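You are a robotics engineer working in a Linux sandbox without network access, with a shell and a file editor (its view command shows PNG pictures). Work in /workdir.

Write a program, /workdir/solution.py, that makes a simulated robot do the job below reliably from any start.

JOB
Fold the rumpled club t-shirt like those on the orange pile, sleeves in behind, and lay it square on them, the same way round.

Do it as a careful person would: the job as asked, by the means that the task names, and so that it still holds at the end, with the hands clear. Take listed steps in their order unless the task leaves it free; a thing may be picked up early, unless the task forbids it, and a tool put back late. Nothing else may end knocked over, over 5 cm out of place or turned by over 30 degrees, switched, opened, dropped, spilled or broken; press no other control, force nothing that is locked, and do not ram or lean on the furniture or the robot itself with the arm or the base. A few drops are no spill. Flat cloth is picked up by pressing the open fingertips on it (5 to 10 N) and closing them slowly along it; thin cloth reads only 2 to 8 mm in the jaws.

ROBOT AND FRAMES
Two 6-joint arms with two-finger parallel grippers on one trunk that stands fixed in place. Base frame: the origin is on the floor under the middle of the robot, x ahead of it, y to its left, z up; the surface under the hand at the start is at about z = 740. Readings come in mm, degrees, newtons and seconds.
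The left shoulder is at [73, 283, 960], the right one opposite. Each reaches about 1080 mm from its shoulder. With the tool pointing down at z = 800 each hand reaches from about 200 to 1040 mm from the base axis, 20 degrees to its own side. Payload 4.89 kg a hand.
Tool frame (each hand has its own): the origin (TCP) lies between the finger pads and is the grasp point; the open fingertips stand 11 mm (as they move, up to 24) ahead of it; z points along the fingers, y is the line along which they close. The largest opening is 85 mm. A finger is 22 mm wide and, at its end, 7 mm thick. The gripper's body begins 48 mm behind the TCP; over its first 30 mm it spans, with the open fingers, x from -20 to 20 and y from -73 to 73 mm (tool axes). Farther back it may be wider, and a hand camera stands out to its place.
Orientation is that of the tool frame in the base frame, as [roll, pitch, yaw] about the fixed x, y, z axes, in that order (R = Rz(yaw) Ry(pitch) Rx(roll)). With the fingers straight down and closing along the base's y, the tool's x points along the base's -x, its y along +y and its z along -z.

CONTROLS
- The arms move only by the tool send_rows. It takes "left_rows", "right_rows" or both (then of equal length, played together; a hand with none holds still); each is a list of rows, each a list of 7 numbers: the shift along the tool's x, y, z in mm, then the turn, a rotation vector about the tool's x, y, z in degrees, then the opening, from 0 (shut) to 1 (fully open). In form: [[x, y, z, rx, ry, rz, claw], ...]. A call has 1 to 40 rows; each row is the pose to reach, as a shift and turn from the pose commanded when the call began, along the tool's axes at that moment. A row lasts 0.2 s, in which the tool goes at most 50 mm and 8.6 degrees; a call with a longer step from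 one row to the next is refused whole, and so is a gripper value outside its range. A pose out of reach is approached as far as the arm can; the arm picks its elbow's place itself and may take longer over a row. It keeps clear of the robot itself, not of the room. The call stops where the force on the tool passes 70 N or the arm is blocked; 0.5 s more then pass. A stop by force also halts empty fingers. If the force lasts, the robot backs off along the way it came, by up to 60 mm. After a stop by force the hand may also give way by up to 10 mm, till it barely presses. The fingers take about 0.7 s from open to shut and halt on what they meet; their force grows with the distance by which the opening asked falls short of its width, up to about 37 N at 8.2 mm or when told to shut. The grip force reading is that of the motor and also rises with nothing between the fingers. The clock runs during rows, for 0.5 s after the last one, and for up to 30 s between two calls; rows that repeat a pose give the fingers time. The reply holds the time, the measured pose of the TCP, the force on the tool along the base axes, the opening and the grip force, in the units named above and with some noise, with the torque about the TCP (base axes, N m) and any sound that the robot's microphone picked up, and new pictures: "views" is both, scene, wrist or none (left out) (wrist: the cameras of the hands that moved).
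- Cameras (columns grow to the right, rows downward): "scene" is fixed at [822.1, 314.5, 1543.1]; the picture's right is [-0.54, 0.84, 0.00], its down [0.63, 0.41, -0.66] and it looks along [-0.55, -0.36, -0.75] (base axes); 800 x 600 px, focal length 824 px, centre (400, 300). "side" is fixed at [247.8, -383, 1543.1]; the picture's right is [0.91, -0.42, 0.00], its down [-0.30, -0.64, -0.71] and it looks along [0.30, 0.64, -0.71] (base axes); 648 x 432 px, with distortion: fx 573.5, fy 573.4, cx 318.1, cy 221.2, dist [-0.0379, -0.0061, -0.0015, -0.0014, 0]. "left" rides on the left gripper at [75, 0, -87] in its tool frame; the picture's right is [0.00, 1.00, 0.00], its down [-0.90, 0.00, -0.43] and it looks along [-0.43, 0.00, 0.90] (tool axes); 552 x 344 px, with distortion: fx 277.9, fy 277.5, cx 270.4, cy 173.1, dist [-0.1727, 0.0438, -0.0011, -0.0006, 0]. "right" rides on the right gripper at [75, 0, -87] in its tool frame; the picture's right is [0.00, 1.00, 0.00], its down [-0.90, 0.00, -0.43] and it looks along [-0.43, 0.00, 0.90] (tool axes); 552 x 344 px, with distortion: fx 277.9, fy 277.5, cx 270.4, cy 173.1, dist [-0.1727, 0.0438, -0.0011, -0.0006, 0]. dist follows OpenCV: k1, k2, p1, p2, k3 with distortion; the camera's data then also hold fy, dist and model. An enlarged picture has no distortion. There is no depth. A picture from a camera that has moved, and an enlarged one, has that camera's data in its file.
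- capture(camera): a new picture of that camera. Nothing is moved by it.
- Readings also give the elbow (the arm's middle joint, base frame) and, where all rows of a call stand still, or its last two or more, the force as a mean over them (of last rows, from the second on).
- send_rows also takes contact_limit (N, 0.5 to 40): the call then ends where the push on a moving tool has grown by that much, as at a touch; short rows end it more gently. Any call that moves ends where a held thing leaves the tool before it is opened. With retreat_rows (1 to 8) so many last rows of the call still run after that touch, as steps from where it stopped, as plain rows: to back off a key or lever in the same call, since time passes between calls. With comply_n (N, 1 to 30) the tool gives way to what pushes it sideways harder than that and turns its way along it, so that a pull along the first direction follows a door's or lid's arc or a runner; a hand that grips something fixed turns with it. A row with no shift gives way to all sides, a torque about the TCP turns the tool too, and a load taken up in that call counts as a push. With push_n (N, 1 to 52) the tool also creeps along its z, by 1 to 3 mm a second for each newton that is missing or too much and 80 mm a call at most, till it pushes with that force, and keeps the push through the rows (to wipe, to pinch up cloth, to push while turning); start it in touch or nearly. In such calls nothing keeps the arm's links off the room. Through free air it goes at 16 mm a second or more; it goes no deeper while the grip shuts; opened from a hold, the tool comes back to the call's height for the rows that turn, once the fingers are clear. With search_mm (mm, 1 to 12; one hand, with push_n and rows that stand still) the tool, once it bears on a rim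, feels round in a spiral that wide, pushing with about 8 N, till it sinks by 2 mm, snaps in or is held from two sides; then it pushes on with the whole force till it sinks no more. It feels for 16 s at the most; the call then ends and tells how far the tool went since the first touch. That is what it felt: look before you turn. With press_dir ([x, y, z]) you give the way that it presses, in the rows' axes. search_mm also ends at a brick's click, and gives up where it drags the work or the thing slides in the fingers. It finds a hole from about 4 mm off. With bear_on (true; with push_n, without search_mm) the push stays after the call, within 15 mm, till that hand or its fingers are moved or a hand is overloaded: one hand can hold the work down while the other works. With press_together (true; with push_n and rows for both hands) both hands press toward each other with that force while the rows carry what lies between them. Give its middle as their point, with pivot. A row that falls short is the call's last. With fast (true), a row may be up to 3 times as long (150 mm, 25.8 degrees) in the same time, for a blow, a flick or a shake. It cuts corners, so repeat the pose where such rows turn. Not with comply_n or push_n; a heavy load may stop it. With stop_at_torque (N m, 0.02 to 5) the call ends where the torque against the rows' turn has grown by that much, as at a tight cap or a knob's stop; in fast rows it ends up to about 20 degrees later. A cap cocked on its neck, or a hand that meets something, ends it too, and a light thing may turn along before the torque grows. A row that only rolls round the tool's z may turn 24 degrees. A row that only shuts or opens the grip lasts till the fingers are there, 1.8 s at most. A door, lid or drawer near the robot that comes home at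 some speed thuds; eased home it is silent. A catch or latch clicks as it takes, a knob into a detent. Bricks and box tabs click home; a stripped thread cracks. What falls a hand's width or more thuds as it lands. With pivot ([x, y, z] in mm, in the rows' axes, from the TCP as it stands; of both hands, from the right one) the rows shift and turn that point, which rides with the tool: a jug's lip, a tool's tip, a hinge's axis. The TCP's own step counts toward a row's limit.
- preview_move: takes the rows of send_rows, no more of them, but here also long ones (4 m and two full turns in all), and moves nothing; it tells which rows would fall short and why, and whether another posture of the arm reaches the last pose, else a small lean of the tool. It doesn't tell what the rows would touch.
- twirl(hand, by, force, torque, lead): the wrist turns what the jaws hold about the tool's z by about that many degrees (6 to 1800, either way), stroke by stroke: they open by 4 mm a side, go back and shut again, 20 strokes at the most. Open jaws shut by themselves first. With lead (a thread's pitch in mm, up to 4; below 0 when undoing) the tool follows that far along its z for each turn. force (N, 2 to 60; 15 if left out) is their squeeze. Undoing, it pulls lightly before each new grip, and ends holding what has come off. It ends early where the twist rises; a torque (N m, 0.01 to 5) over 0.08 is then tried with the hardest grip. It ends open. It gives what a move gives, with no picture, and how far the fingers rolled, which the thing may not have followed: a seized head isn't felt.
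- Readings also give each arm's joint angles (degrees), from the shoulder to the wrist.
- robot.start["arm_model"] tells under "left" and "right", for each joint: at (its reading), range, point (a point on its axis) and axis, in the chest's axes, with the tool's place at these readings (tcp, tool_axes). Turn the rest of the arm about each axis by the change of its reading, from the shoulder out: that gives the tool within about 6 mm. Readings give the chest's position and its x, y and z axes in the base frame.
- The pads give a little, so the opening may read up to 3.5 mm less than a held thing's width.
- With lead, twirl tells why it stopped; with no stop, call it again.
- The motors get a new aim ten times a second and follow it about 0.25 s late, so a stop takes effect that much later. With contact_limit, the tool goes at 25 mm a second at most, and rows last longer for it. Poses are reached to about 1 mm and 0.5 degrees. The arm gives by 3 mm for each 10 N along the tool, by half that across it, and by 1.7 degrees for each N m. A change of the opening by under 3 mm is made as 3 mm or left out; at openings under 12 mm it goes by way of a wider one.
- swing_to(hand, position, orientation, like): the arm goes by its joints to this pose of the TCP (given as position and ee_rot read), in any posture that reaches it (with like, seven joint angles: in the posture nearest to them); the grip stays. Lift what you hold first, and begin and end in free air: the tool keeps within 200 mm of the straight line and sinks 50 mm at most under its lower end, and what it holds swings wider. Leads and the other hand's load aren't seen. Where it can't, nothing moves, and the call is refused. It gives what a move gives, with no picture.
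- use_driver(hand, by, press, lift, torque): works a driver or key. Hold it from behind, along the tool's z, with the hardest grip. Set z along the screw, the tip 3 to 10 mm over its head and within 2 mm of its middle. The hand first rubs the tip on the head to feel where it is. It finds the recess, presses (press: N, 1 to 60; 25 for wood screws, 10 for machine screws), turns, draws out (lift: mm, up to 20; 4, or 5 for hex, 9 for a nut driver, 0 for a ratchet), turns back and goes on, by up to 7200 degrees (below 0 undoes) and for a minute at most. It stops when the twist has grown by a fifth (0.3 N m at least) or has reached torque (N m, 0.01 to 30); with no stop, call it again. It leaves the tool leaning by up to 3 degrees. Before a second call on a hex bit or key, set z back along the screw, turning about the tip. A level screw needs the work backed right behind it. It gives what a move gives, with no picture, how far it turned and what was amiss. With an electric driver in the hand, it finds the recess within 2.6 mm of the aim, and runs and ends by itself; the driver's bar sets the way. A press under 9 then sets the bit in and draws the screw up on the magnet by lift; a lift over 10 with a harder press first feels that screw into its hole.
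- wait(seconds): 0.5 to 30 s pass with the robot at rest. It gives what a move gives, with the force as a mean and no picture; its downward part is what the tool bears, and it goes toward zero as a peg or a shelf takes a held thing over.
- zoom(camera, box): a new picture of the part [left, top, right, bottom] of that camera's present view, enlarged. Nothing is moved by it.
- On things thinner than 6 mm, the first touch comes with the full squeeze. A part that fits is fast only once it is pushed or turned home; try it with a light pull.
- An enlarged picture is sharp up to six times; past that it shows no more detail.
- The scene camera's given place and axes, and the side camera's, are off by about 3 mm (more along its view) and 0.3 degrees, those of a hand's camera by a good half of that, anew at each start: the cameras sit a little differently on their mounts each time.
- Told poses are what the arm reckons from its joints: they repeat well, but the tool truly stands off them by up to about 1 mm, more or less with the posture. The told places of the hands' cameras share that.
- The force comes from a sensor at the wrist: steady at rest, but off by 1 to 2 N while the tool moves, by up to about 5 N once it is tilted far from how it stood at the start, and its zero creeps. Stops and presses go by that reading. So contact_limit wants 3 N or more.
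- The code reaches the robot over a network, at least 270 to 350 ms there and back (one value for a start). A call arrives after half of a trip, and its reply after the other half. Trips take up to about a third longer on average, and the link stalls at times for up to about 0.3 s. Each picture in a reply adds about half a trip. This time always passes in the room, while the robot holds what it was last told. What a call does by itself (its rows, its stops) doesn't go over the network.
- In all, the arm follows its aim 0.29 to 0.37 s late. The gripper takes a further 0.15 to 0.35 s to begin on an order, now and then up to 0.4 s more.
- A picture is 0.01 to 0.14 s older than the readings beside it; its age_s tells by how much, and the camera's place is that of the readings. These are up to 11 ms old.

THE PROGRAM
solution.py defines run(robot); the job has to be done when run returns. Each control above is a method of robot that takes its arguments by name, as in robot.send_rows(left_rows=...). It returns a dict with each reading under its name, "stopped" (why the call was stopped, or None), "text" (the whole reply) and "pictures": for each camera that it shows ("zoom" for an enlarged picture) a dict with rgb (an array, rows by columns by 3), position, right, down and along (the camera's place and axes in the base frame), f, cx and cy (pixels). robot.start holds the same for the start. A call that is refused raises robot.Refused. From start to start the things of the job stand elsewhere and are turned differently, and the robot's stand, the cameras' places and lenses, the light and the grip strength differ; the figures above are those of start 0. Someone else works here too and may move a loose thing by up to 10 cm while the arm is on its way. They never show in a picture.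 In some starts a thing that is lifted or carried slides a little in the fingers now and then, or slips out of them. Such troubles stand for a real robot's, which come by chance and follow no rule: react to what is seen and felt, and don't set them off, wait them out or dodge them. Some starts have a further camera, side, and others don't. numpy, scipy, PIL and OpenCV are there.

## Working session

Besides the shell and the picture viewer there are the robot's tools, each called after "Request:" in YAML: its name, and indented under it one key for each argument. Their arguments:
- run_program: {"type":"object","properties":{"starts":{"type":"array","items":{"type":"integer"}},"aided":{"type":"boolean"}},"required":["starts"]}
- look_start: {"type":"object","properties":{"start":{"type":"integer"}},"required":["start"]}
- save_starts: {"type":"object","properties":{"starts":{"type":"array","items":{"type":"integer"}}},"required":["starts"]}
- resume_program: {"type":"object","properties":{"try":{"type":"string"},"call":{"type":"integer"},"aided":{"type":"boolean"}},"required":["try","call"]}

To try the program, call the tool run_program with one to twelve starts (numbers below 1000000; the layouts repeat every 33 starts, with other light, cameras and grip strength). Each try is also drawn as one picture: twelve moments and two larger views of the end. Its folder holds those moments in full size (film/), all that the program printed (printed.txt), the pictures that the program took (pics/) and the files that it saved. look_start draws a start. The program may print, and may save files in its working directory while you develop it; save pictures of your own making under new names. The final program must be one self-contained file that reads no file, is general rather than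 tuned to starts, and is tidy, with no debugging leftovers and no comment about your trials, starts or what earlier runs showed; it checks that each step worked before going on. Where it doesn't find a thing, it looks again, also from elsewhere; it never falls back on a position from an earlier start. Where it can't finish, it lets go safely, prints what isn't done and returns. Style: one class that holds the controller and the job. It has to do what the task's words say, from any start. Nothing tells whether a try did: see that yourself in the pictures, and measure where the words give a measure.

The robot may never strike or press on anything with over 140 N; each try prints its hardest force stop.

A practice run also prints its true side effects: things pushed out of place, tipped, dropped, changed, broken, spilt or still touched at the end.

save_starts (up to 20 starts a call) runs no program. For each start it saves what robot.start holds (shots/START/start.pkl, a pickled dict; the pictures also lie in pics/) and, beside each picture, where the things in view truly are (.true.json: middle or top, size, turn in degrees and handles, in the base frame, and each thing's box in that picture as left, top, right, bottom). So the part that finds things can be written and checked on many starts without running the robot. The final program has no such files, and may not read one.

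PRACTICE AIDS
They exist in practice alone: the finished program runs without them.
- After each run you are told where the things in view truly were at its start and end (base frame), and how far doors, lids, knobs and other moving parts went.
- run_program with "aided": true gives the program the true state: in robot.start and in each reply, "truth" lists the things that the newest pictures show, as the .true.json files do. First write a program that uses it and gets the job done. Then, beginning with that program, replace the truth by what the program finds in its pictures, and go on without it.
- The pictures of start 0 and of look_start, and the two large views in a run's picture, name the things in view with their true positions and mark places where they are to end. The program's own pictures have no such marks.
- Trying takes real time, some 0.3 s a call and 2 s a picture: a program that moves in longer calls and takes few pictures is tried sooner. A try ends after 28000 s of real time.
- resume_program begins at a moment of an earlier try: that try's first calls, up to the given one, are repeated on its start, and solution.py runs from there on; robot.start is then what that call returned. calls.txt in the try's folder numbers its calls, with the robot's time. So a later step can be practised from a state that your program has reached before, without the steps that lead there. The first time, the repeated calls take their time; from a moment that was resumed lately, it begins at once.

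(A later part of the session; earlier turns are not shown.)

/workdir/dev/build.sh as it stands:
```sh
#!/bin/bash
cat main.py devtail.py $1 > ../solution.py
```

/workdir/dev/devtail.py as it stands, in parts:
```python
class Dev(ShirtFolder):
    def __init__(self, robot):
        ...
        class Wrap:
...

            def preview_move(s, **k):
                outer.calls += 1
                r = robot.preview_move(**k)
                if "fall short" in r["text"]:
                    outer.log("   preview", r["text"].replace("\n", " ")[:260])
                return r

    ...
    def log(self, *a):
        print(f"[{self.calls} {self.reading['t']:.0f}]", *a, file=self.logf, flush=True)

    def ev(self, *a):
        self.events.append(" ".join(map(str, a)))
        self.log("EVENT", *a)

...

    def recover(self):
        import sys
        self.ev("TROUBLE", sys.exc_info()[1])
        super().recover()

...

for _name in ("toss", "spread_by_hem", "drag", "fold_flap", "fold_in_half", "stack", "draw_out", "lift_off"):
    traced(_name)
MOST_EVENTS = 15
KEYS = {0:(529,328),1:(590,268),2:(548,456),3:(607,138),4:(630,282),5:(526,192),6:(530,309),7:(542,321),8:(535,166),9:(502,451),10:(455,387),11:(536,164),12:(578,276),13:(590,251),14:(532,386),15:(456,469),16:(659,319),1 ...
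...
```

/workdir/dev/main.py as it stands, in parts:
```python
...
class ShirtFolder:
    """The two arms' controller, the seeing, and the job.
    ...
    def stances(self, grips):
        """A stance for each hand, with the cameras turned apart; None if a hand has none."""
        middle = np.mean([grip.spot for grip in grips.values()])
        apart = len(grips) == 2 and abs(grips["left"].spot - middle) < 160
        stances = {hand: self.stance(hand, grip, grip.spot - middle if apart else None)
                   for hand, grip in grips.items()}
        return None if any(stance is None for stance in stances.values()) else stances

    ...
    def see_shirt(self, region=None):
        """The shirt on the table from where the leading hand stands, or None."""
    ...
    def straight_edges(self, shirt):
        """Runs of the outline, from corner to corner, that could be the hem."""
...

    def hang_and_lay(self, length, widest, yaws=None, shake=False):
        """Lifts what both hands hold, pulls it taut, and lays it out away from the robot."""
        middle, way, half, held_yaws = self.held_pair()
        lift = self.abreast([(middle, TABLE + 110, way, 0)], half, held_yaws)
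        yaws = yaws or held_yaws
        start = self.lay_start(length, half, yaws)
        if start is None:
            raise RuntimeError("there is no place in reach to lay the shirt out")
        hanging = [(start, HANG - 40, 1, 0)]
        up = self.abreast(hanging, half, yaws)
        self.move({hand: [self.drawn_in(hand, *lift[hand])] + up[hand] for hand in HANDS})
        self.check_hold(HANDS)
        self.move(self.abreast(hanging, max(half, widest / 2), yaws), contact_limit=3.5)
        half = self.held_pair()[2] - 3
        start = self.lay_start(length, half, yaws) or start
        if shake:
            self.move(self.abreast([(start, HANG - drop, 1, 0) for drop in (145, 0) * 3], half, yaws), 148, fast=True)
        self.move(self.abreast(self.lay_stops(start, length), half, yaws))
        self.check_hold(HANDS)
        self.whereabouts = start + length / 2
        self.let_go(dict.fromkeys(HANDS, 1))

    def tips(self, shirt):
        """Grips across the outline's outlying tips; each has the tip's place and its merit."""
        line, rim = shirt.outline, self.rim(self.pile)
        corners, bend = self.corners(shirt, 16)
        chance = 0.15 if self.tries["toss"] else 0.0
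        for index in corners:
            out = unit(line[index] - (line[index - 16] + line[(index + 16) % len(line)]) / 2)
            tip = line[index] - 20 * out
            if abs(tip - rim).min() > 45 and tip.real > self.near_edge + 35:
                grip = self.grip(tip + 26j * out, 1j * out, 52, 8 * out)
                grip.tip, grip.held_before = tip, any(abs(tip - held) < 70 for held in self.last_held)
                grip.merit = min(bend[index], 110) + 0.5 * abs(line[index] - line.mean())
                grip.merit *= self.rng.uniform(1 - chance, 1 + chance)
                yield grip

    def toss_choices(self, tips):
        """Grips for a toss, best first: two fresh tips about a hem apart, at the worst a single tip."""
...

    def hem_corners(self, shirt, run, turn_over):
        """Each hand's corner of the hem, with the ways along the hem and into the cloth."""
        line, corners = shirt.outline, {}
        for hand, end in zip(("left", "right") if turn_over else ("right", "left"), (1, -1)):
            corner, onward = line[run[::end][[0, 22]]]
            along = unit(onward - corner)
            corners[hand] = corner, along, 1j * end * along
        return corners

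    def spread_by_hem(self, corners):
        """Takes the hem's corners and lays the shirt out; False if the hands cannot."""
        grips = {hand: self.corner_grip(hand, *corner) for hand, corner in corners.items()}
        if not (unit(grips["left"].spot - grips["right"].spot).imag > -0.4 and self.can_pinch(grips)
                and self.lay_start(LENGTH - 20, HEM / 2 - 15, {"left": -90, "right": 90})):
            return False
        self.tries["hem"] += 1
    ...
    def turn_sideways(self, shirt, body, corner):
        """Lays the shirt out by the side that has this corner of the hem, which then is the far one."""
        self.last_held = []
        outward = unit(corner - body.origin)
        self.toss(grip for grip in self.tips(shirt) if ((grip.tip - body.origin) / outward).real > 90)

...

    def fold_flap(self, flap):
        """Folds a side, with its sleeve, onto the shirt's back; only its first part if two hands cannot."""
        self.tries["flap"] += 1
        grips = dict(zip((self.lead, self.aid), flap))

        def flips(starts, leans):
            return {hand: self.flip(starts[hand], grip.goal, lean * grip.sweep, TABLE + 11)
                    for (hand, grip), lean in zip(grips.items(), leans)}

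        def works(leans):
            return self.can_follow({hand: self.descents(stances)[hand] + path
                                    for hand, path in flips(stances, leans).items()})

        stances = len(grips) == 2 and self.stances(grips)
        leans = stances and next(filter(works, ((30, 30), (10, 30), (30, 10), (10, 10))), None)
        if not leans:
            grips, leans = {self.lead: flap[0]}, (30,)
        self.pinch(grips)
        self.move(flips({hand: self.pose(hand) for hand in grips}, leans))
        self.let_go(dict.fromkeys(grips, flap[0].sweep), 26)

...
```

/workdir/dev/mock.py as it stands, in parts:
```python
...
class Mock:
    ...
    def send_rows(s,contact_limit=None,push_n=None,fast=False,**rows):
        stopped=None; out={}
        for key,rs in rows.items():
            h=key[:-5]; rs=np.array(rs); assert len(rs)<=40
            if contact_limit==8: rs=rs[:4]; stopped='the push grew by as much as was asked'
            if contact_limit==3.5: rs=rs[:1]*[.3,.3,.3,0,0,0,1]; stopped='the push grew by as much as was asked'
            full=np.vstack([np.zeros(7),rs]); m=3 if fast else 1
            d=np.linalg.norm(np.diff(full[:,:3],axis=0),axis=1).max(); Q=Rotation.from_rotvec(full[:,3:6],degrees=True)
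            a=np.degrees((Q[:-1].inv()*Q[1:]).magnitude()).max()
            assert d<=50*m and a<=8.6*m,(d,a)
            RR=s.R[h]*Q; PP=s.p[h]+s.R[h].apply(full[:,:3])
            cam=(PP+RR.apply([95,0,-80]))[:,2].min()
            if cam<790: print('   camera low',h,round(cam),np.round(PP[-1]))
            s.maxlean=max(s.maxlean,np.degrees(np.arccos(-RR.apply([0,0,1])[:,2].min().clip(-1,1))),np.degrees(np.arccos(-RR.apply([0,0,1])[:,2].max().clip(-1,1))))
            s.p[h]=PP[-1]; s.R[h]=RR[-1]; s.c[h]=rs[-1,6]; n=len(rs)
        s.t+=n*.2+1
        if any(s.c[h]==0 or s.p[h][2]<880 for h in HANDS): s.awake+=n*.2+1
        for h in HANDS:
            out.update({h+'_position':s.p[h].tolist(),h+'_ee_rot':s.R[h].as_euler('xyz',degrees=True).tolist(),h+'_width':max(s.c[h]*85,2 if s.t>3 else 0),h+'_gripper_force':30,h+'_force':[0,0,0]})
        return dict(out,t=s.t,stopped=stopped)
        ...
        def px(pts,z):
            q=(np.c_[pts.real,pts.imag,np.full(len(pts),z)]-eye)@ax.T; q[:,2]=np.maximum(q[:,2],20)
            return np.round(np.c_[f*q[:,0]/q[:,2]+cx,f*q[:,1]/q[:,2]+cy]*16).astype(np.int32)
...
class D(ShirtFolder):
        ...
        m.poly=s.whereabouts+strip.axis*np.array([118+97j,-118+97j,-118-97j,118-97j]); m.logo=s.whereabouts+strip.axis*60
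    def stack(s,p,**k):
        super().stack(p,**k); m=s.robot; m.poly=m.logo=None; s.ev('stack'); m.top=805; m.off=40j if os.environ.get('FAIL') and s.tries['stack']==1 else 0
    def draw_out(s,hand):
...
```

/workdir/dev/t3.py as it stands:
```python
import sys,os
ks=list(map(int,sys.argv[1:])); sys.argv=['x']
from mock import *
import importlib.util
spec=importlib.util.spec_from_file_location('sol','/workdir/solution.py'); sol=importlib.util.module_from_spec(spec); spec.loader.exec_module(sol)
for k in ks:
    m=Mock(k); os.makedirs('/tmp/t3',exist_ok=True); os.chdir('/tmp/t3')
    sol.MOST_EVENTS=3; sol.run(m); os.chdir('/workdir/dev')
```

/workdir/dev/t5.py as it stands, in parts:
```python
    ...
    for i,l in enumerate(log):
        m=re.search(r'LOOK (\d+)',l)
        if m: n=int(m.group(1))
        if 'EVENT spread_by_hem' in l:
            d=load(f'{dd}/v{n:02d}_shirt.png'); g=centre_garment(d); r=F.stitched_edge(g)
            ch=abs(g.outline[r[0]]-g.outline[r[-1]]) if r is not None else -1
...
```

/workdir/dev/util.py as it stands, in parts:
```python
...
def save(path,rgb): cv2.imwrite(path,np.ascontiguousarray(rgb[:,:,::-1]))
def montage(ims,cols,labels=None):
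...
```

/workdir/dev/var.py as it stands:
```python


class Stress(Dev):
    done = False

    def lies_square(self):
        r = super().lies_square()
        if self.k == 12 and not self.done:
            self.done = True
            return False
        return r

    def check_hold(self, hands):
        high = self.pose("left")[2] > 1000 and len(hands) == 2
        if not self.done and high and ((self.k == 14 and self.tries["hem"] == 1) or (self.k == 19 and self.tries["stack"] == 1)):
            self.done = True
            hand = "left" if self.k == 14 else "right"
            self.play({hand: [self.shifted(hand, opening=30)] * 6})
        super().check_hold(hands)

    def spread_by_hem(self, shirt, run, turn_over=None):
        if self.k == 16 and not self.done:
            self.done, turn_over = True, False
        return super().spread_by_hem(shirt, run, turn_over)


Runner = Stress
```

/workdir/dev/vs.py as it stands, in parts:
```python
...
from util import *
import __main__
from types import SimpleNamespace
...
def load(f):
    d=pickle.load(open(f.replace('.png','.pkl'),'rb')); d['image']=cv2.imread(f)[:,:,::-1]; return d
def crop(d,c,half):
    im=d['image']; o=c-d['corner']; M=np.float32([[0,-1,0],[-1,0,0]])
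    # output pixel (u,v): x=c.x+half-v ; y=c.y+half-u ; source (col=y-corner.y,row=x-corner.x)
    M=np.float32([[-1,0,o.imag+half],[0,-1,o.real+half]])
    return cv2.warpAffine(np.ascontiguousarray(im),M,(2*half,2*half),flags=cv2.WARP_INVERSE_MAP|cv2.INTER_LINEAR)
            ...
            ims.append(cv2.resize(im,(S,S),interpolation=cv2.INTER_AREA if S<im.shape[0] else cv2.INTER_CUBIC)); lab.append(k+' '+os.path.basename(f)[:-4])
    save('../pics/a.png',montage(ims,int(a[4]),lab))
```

```bash
cd /workdir/dev; sed -i "s/2 if s.t>3 else 0/5 if s.t>3 else 0/; s/def stack(s,p,\*\*k):/def stack(s,*p,**k):/; s/super().stack(p,\*\*k)/super().stack(*p,**k)/" mock.py
(python3 mock.py 0 2 4 10 > m0.txt & python3 mock.py 15 18 3 > m1.txt & FAIL=1 python3 mock.py 16 17 > m2.txt & wait); cat m0.txt m1.txt m2.txt
cat > t6.py <<'E'
import sys,re
from vs import *
from main import *
def folder(d,k):
    class R: start=pickle.load(open(f'../shots/{k%33}/start.pkl','rb'))
    F=ShirtFolder(R); F.pile=d['pile']; F.pile_top=d['top']; F.near_edge=d['near']; F.lead,F.aid='left','right'
    view=SimpleNamespace(corner=d['corner'],image=d['image'],seen=np.unpackbits(d['seen'])[:d['shape'][0]*d['shape'][1]].reshape(d['shape'])>0,eye=d['eye'])
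    red,green,blue=cv2.split(cv2.GaussianBlur(view.image.astype(np.float32),(0,0),1)); view.orange=(blue<0.45*red)&(green<0.72*red)&(red>30)
    F.chart=lambda *a,**k:view; F.whereabouts=0
    return F,F.see_shirt()
if __name__=='__main__':
  ims=[];lab=[]
  for run in sys.argv[1].split(','):
    for lf in sorted(glob.glob(f'../runs/{run}_start*/log.txt')):
        k=int(lf.split('start')[1].split('/')[0]); held=[]; n=None; first=True
        for l in open(lf):
            if 'LOOK' in l: n=int(re.search(r'LOOK (\d+)',l).group(1))
            if re.search(r'play 4 ',l) and re.search(r' w(3\d|2\d)\.',l):
                h=[complex(*eval(p)[:2]) for p in re.findall(r'\| [lr] (\[[^\]]*\])',l) if eval(p)[2]<800]
                held=h or held
            if 'EVENT toss' in l:
                if first != (sys.argv[2]=='first'): first=False; continue
                d=load(lf.replace('log.txt',f'v{n:02d}_shirt.png')); F,sh=folder(d,k); F.last_held=held; first=False
                tips=list(F.tips(sh)); ch=[g for g in F.toss_choices(tips) if F.stances(g)]
                c=sh.middle; H=int(sys.argv[3]); im=crop(d,c,H); px=lambda p:(int(H+c.imag-p.imag),int(H+c.real-p.real))
                for t in tips: cv2.circle(im,px(t.tip),7,(255,0,0) if t.held_before else (0,255,0),2); cv2.putText(im,str(int(t.merit)),px(t.tip),0,H/400,(255,255,255),2)
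                for g,col in zip(ch[:2][::-1],((0,0,255),(0,255,255))):
                    p=[px(t.tip) for t in g.values()]; cv2.line(im,p[0],p[-1],col,3 if len(p)==2 else 20)
                ims.append(cv2.resize(im,(240,240),interpolation=cv2.INTER_AREA)); lab.append(f'{run} {k} {n}')
  save('../pics/a.png',montage(ims,8,lab))
E
python3 t6.py 014 later 330
```

```text
The shirt lies folded on the pile.
0 place (300+134j) t 227 previews 56 lean 30 ['toss 730', 'hem 787', 'flap lr 3', 'flap lr 3', 'half 666', 'stack']
The shirt lies folded on the pile.
2 place (392+234j) t 284 previews 65 lean 30 ['toss 822', 'hem 879', 'flap l 3', 'flap l 3', 'flap l 3', 'flap l 3', 'half 679', 'stack']
The shirt lies folded on the pile.
4 place (341+60j) t 255 previews 64 lean 35 ['toss 771', 'hem 828', 'flap lr 3', 'flap l 3', 'flap l 3', 'half 709', 'stack']
The shirt lies folded on the pile.
10 place (300+198j) t 279 previews 64 lean 30 ['toss 730', 'hem 787', 'flap l 3', 'flap l 3', 'flap l 3', 'flap l 3', 'half 666', 'stack']
The shirt lies folded on the pile.
15 place (493+366j) t 311 previews 71 lean 35 ['toss 893', 'hem 920', 'drag 60', 'flap l 3', 'flap l 3', 'flap l 3', 'flap l 3', 'half 660', 'stack']
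   camera low left 786 [247. 479. 772.]
   camera low right 790 [245. 299. 772.]
   camera low left 786 [648. 465. 786.]
   camera low right 790 [644. 307. 786.]
The shirt lies folded on the pile.
18 place (394+402j) t 287 previews 69 lean 35 ['toss 824', 'hem 881', 'flap l 3', 'flap l 3', 'flap l 3', 'flap l 3', 'half 560', 'stack']
The shirt lies folded on the pile.
3 place (300+60j) t 232 previews 55 lean 30 ['toss 730', 'hem 787', 'flap lr 3', 'flap lr 3', 'half 666', 'stack']
The shirt lies folded on the pile.
16 place (300+125j) t 461 previews 114 lean 30 ['toss 730', 'hem 787', 'flap lr 3', 'flap lr 3', 'half 666', 'stack', 'draw r (470+95j)', 'toss 730', 'hem 787', 'flap lr 3', 'flap lr 3', 'half 666', 'stack']
The shirt lies folded on the pile.
17 place (341+140j) t 512 previews 130 lean 35 ['toss 771', 'hem 828', 'flap lr 3', 'flap l 3', 'flap l 3', 'half 707', 'stack', 'draw r (511+102j)', 'toss 771', 'hem 828', 'flap lr 3', 'flap l 3', 'flap l 3', 'half 707', 'stack']
```

View /workdir/pics/a.png

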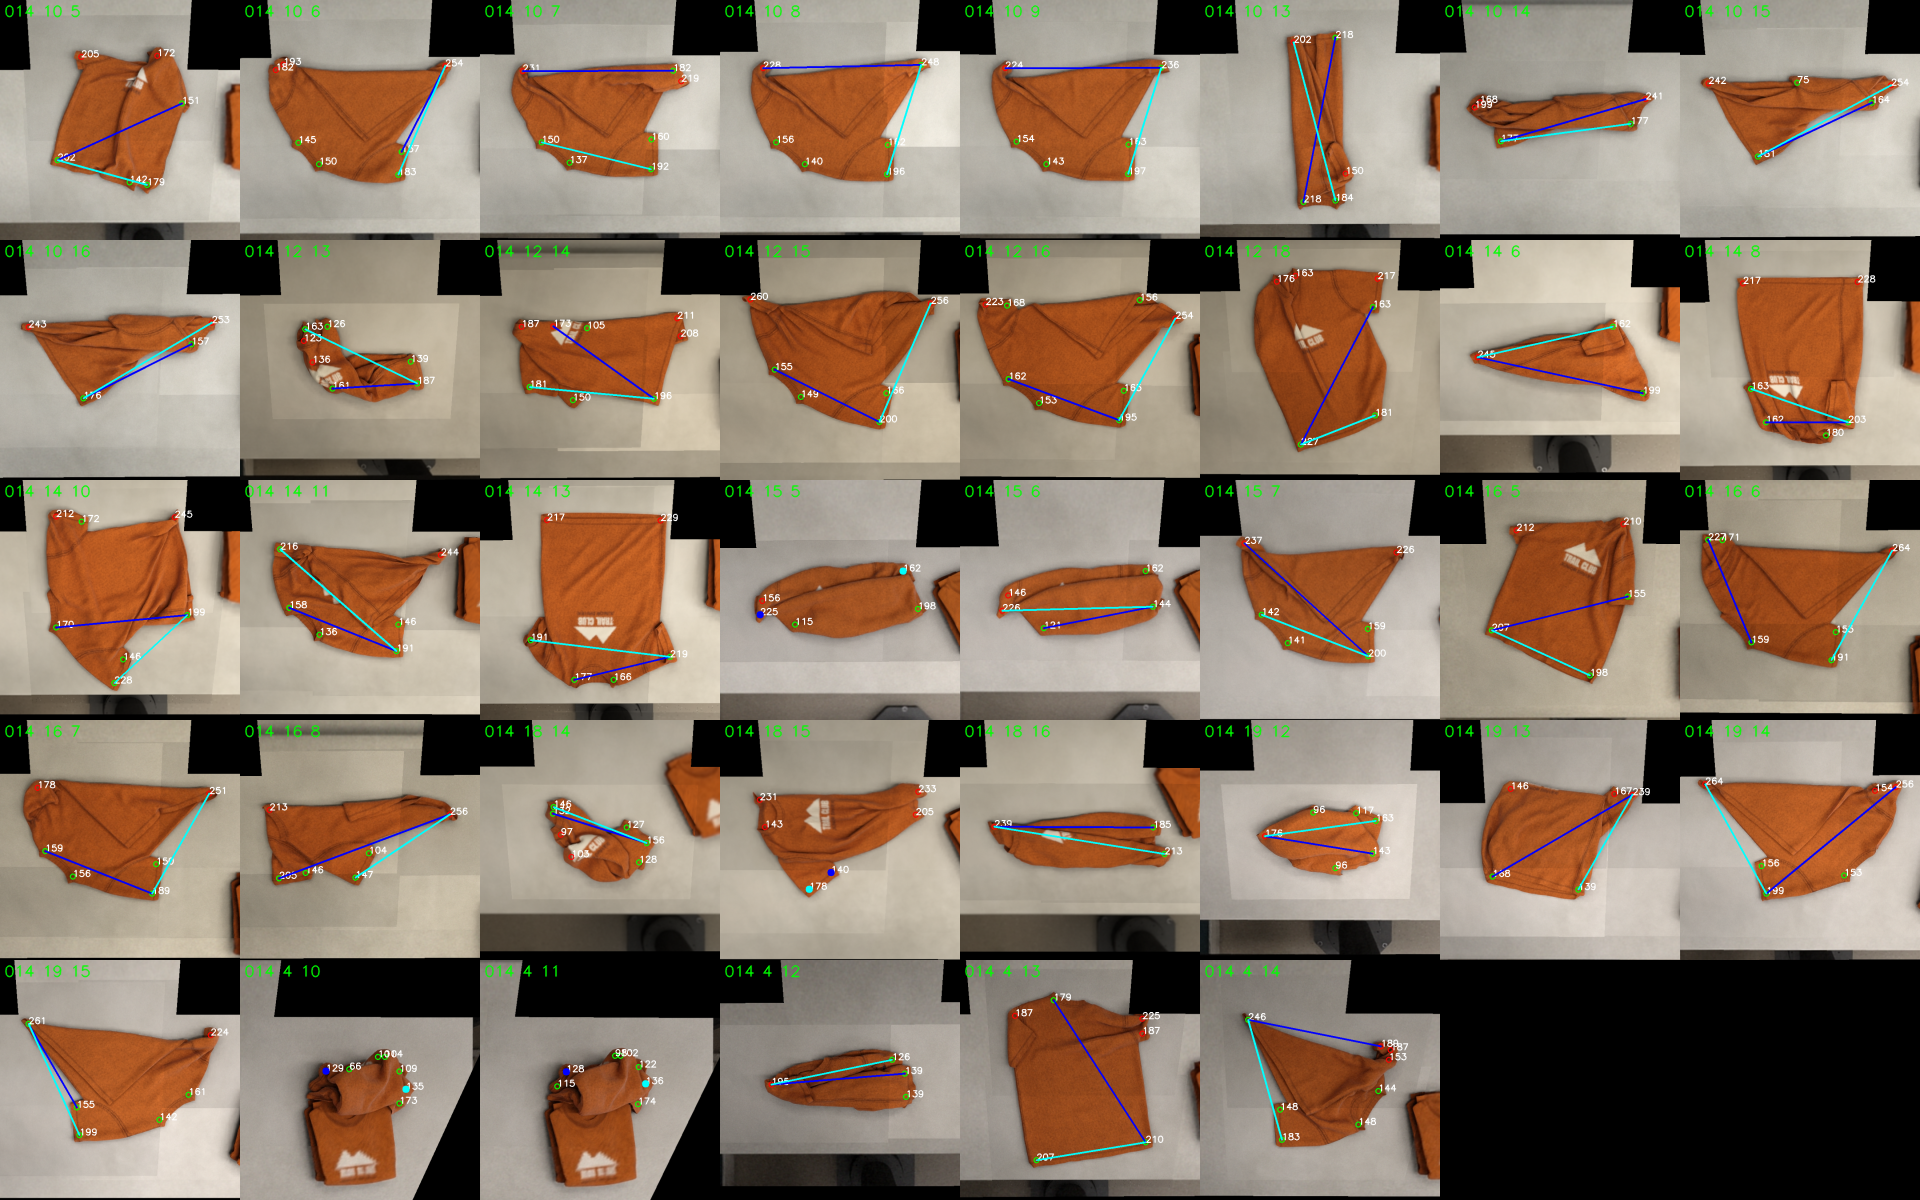

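```bash
cd /workdir/dev; sed -i 's/any(abs(tip - held) < 70 for held/any(abs(tip - held) < 110 for held/' main.py; python3 t6.py 009,011,014 first 170; cp ../pics/a.png ../pics/b.png; python3 - <<'E'
from vs import *
import re
ims=[];lab=[]
for run in ('009','011','014'):
    for lf in sorted(glob.glob(f'../runs/{run}_start*/log.txt')):
        k=int(lf.split('start')[1].split('/')[0])
        ns=[int(re.search(r'LOOK (\d+)',l).group(1)) for l in open(lf) if 'LOOK' in l]
        if len(ns)<2: continue
        d=load(lf.replace('log.txt',f'v{ns[1]:02d}_shirt.png')); c=d['corner']+d['shape'][0]/2*(1+1j)
        ims.append(cv2.resize(crop(d,c,330),(240,240),interpolation=cv2.INTER_AREA)); lab.append(f'{run} {k}')
save('../pics/a.png',montage(ims,8,lab))
E
```

```text
(no output)
```

View /workdir/pics/b.png

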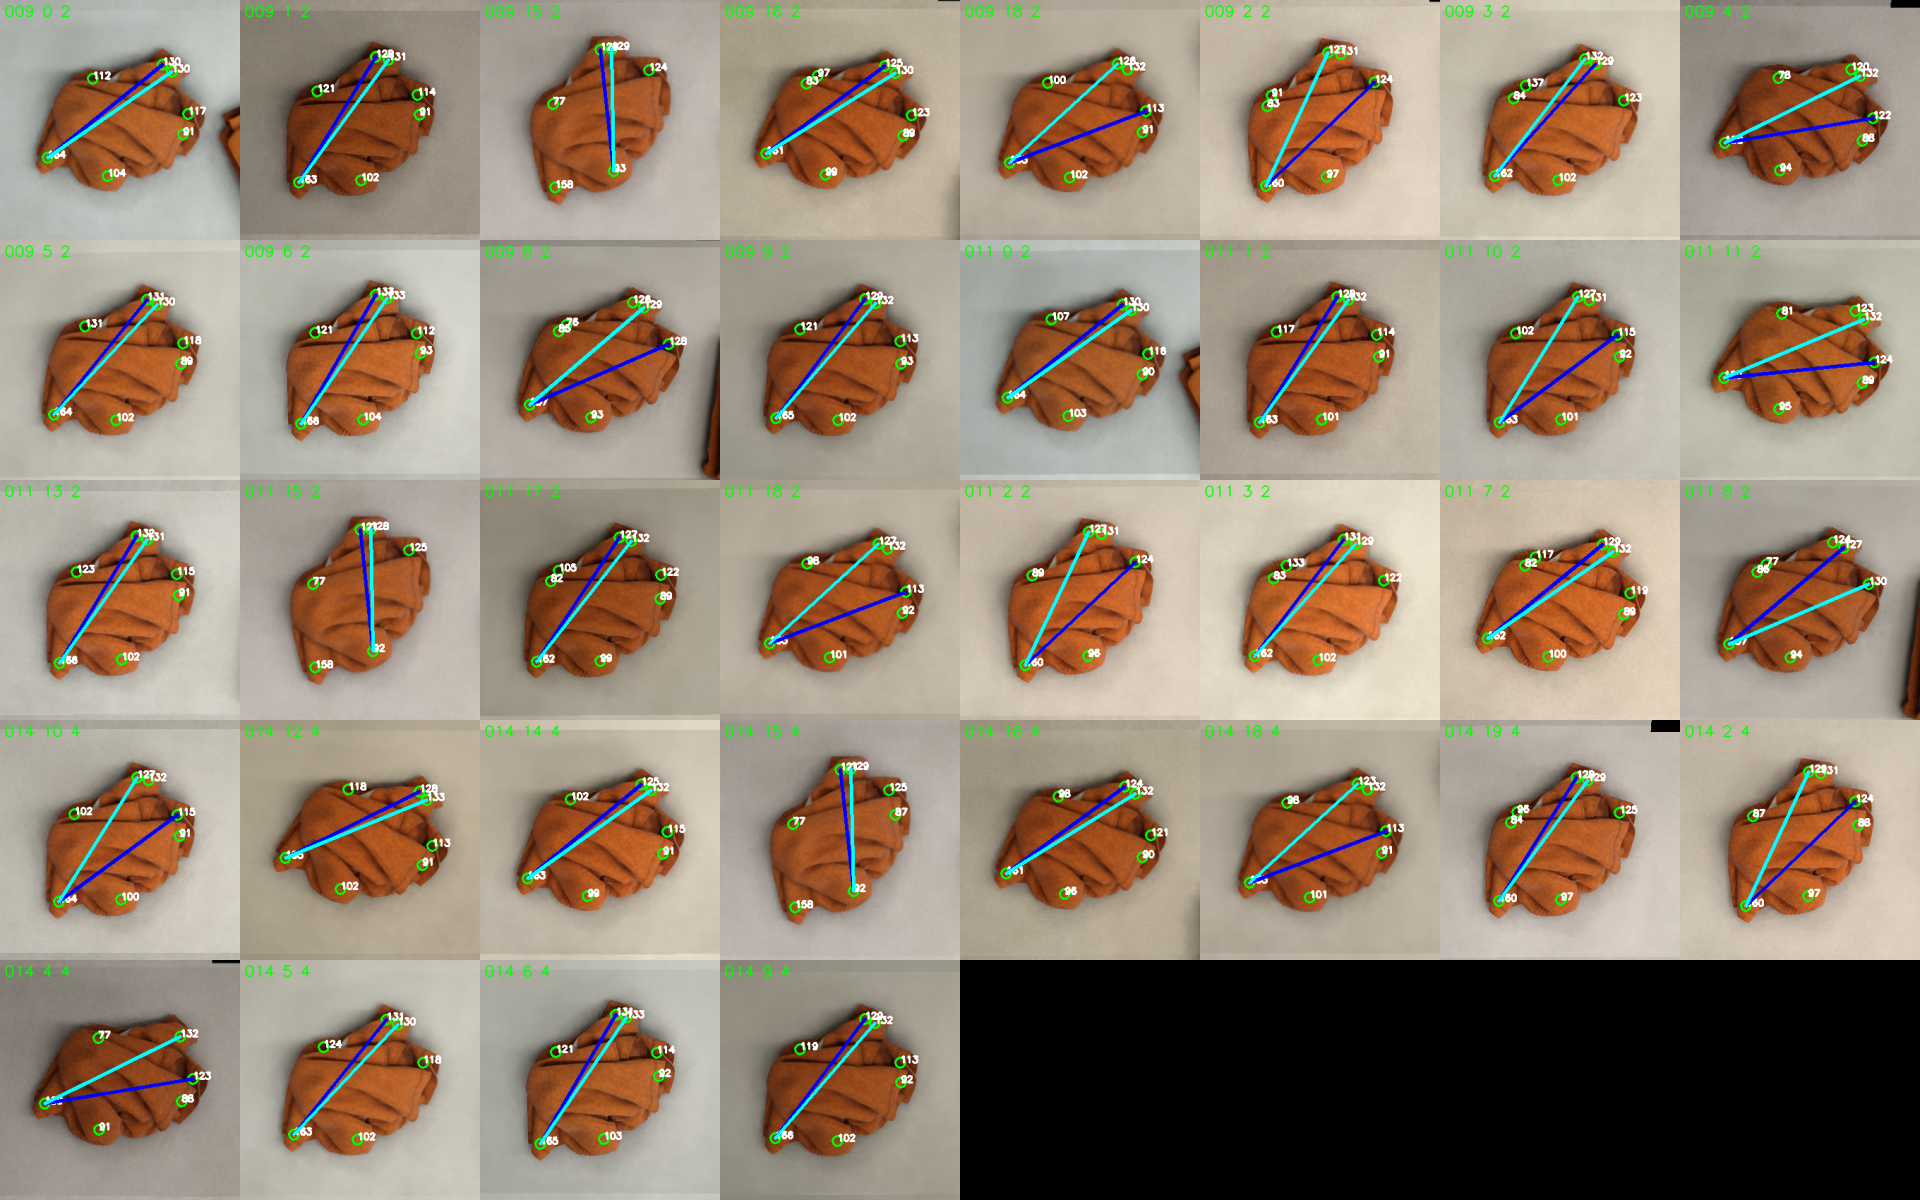

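View /workdir/pics/a.png

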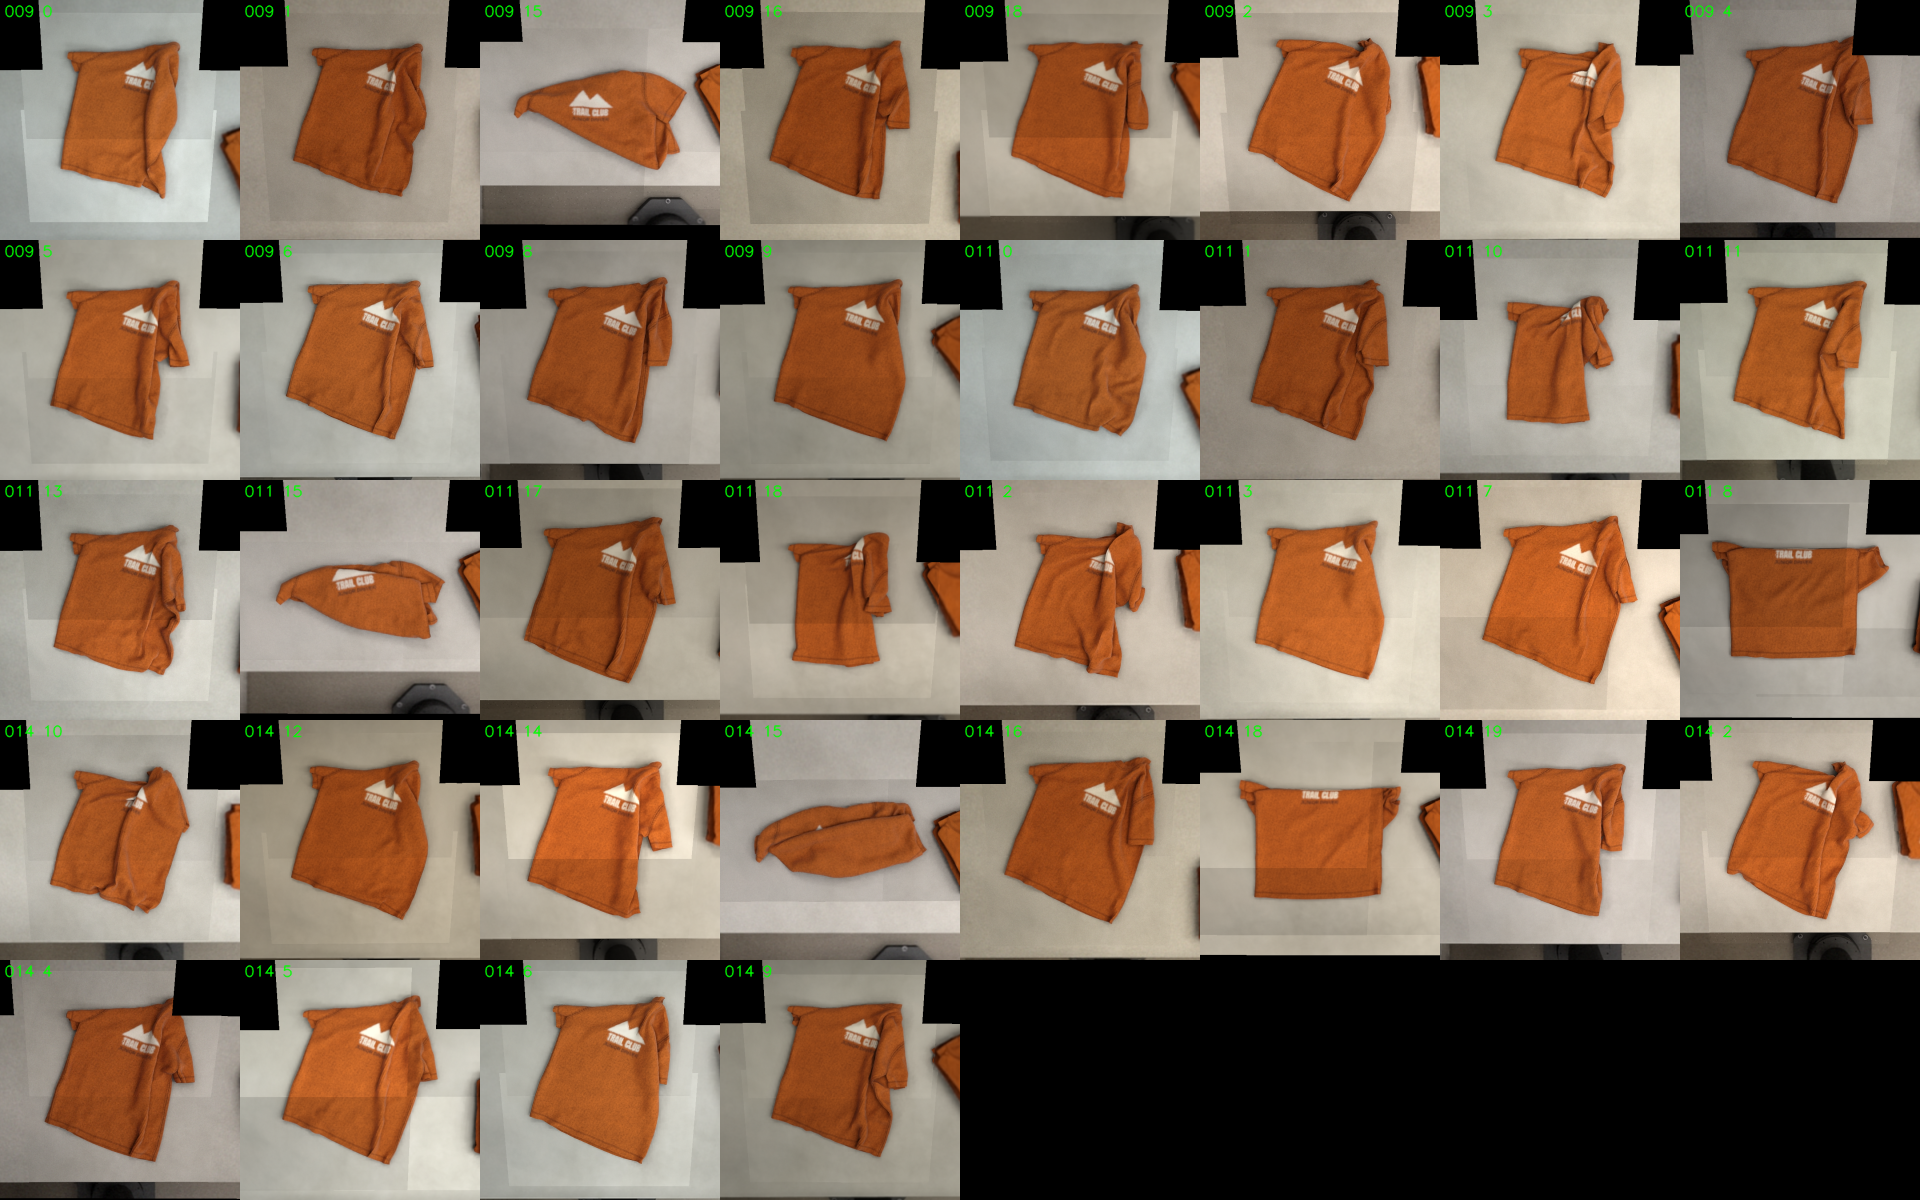

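```bash
cd /workdir/dev; python3 - <<'E'
s=open('devtail.py').read()
s=s.replace('''            def preview_move(s''','''            def wait(s, **k):
                outer.calls += 1
                outer.ev("WAIT")
                return robot.wait(**k)

            def preview_move(s''')
s=s.replace('"lift_off"):','"lift_off", "turn_sideways"):').replace('("toss", "spread_by_hem", ','("toss", ').replace("MOST_EVENTS = 15","MOST_EVENTS = 20")
s=s.replace('''    def recover(self):''','''    def hang_and_lay(self, length, widest, yaws=None, shake=False):
        if yaws is None:
            self.ev("hem")
        super().hang_and_lay(length, widest, yaws, shake)

    def fold_flap(self, flap):
        super().fold_flap(flap)

    def recover(self):''').replace('''    def fold_flap(self, flap):
        super().fold_flap(flap)

''','')
open('devtail.py','w').write(s)
s=open('var.py').read()
i=s.index('    def spread_by_hem'); j=s.index('Runner')
s=s[:i]+'''    def hem_corners(self, shirt, run, turn_over):
        if self.k == 16 and self.tries["toss"] == 1 and self.tries["hem"] == 1:
            self.tries["hem"] = 2
        return super().hem_corners(shirt, run, turn_over)

    def spread(self, shirt):
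        if self.k == 16 and not self.done and self.tries["hem"] == 1:
            body = min(filter(None, (self.body(shirt, run) for run in self.straight_edges(shirt))), key=lambda b: b.flaw, default=None)
            if body:
                self.done = True
                return self.turn_sideways(shirt, body, self.hem_corners(shirt, body.run, True)[self.lead][0])
        super().spread(shirt)


'''+s[j:]
s=s.replace('''    def hem_corners(self, shirt, run, turn_over):
        if self.k == 16 and self.tries["toss"] == 1 and self.tries["hem"] == 1:
            self.tries["hem"] = 2
        return super().hem_corners(shirt, run, turn_over)

''','')
open('var.py','w').write(s)
E
./build.sh var.py; python3 t3.py 16 0
```

```text
16 toss toss toss
0 toss toss toss
```

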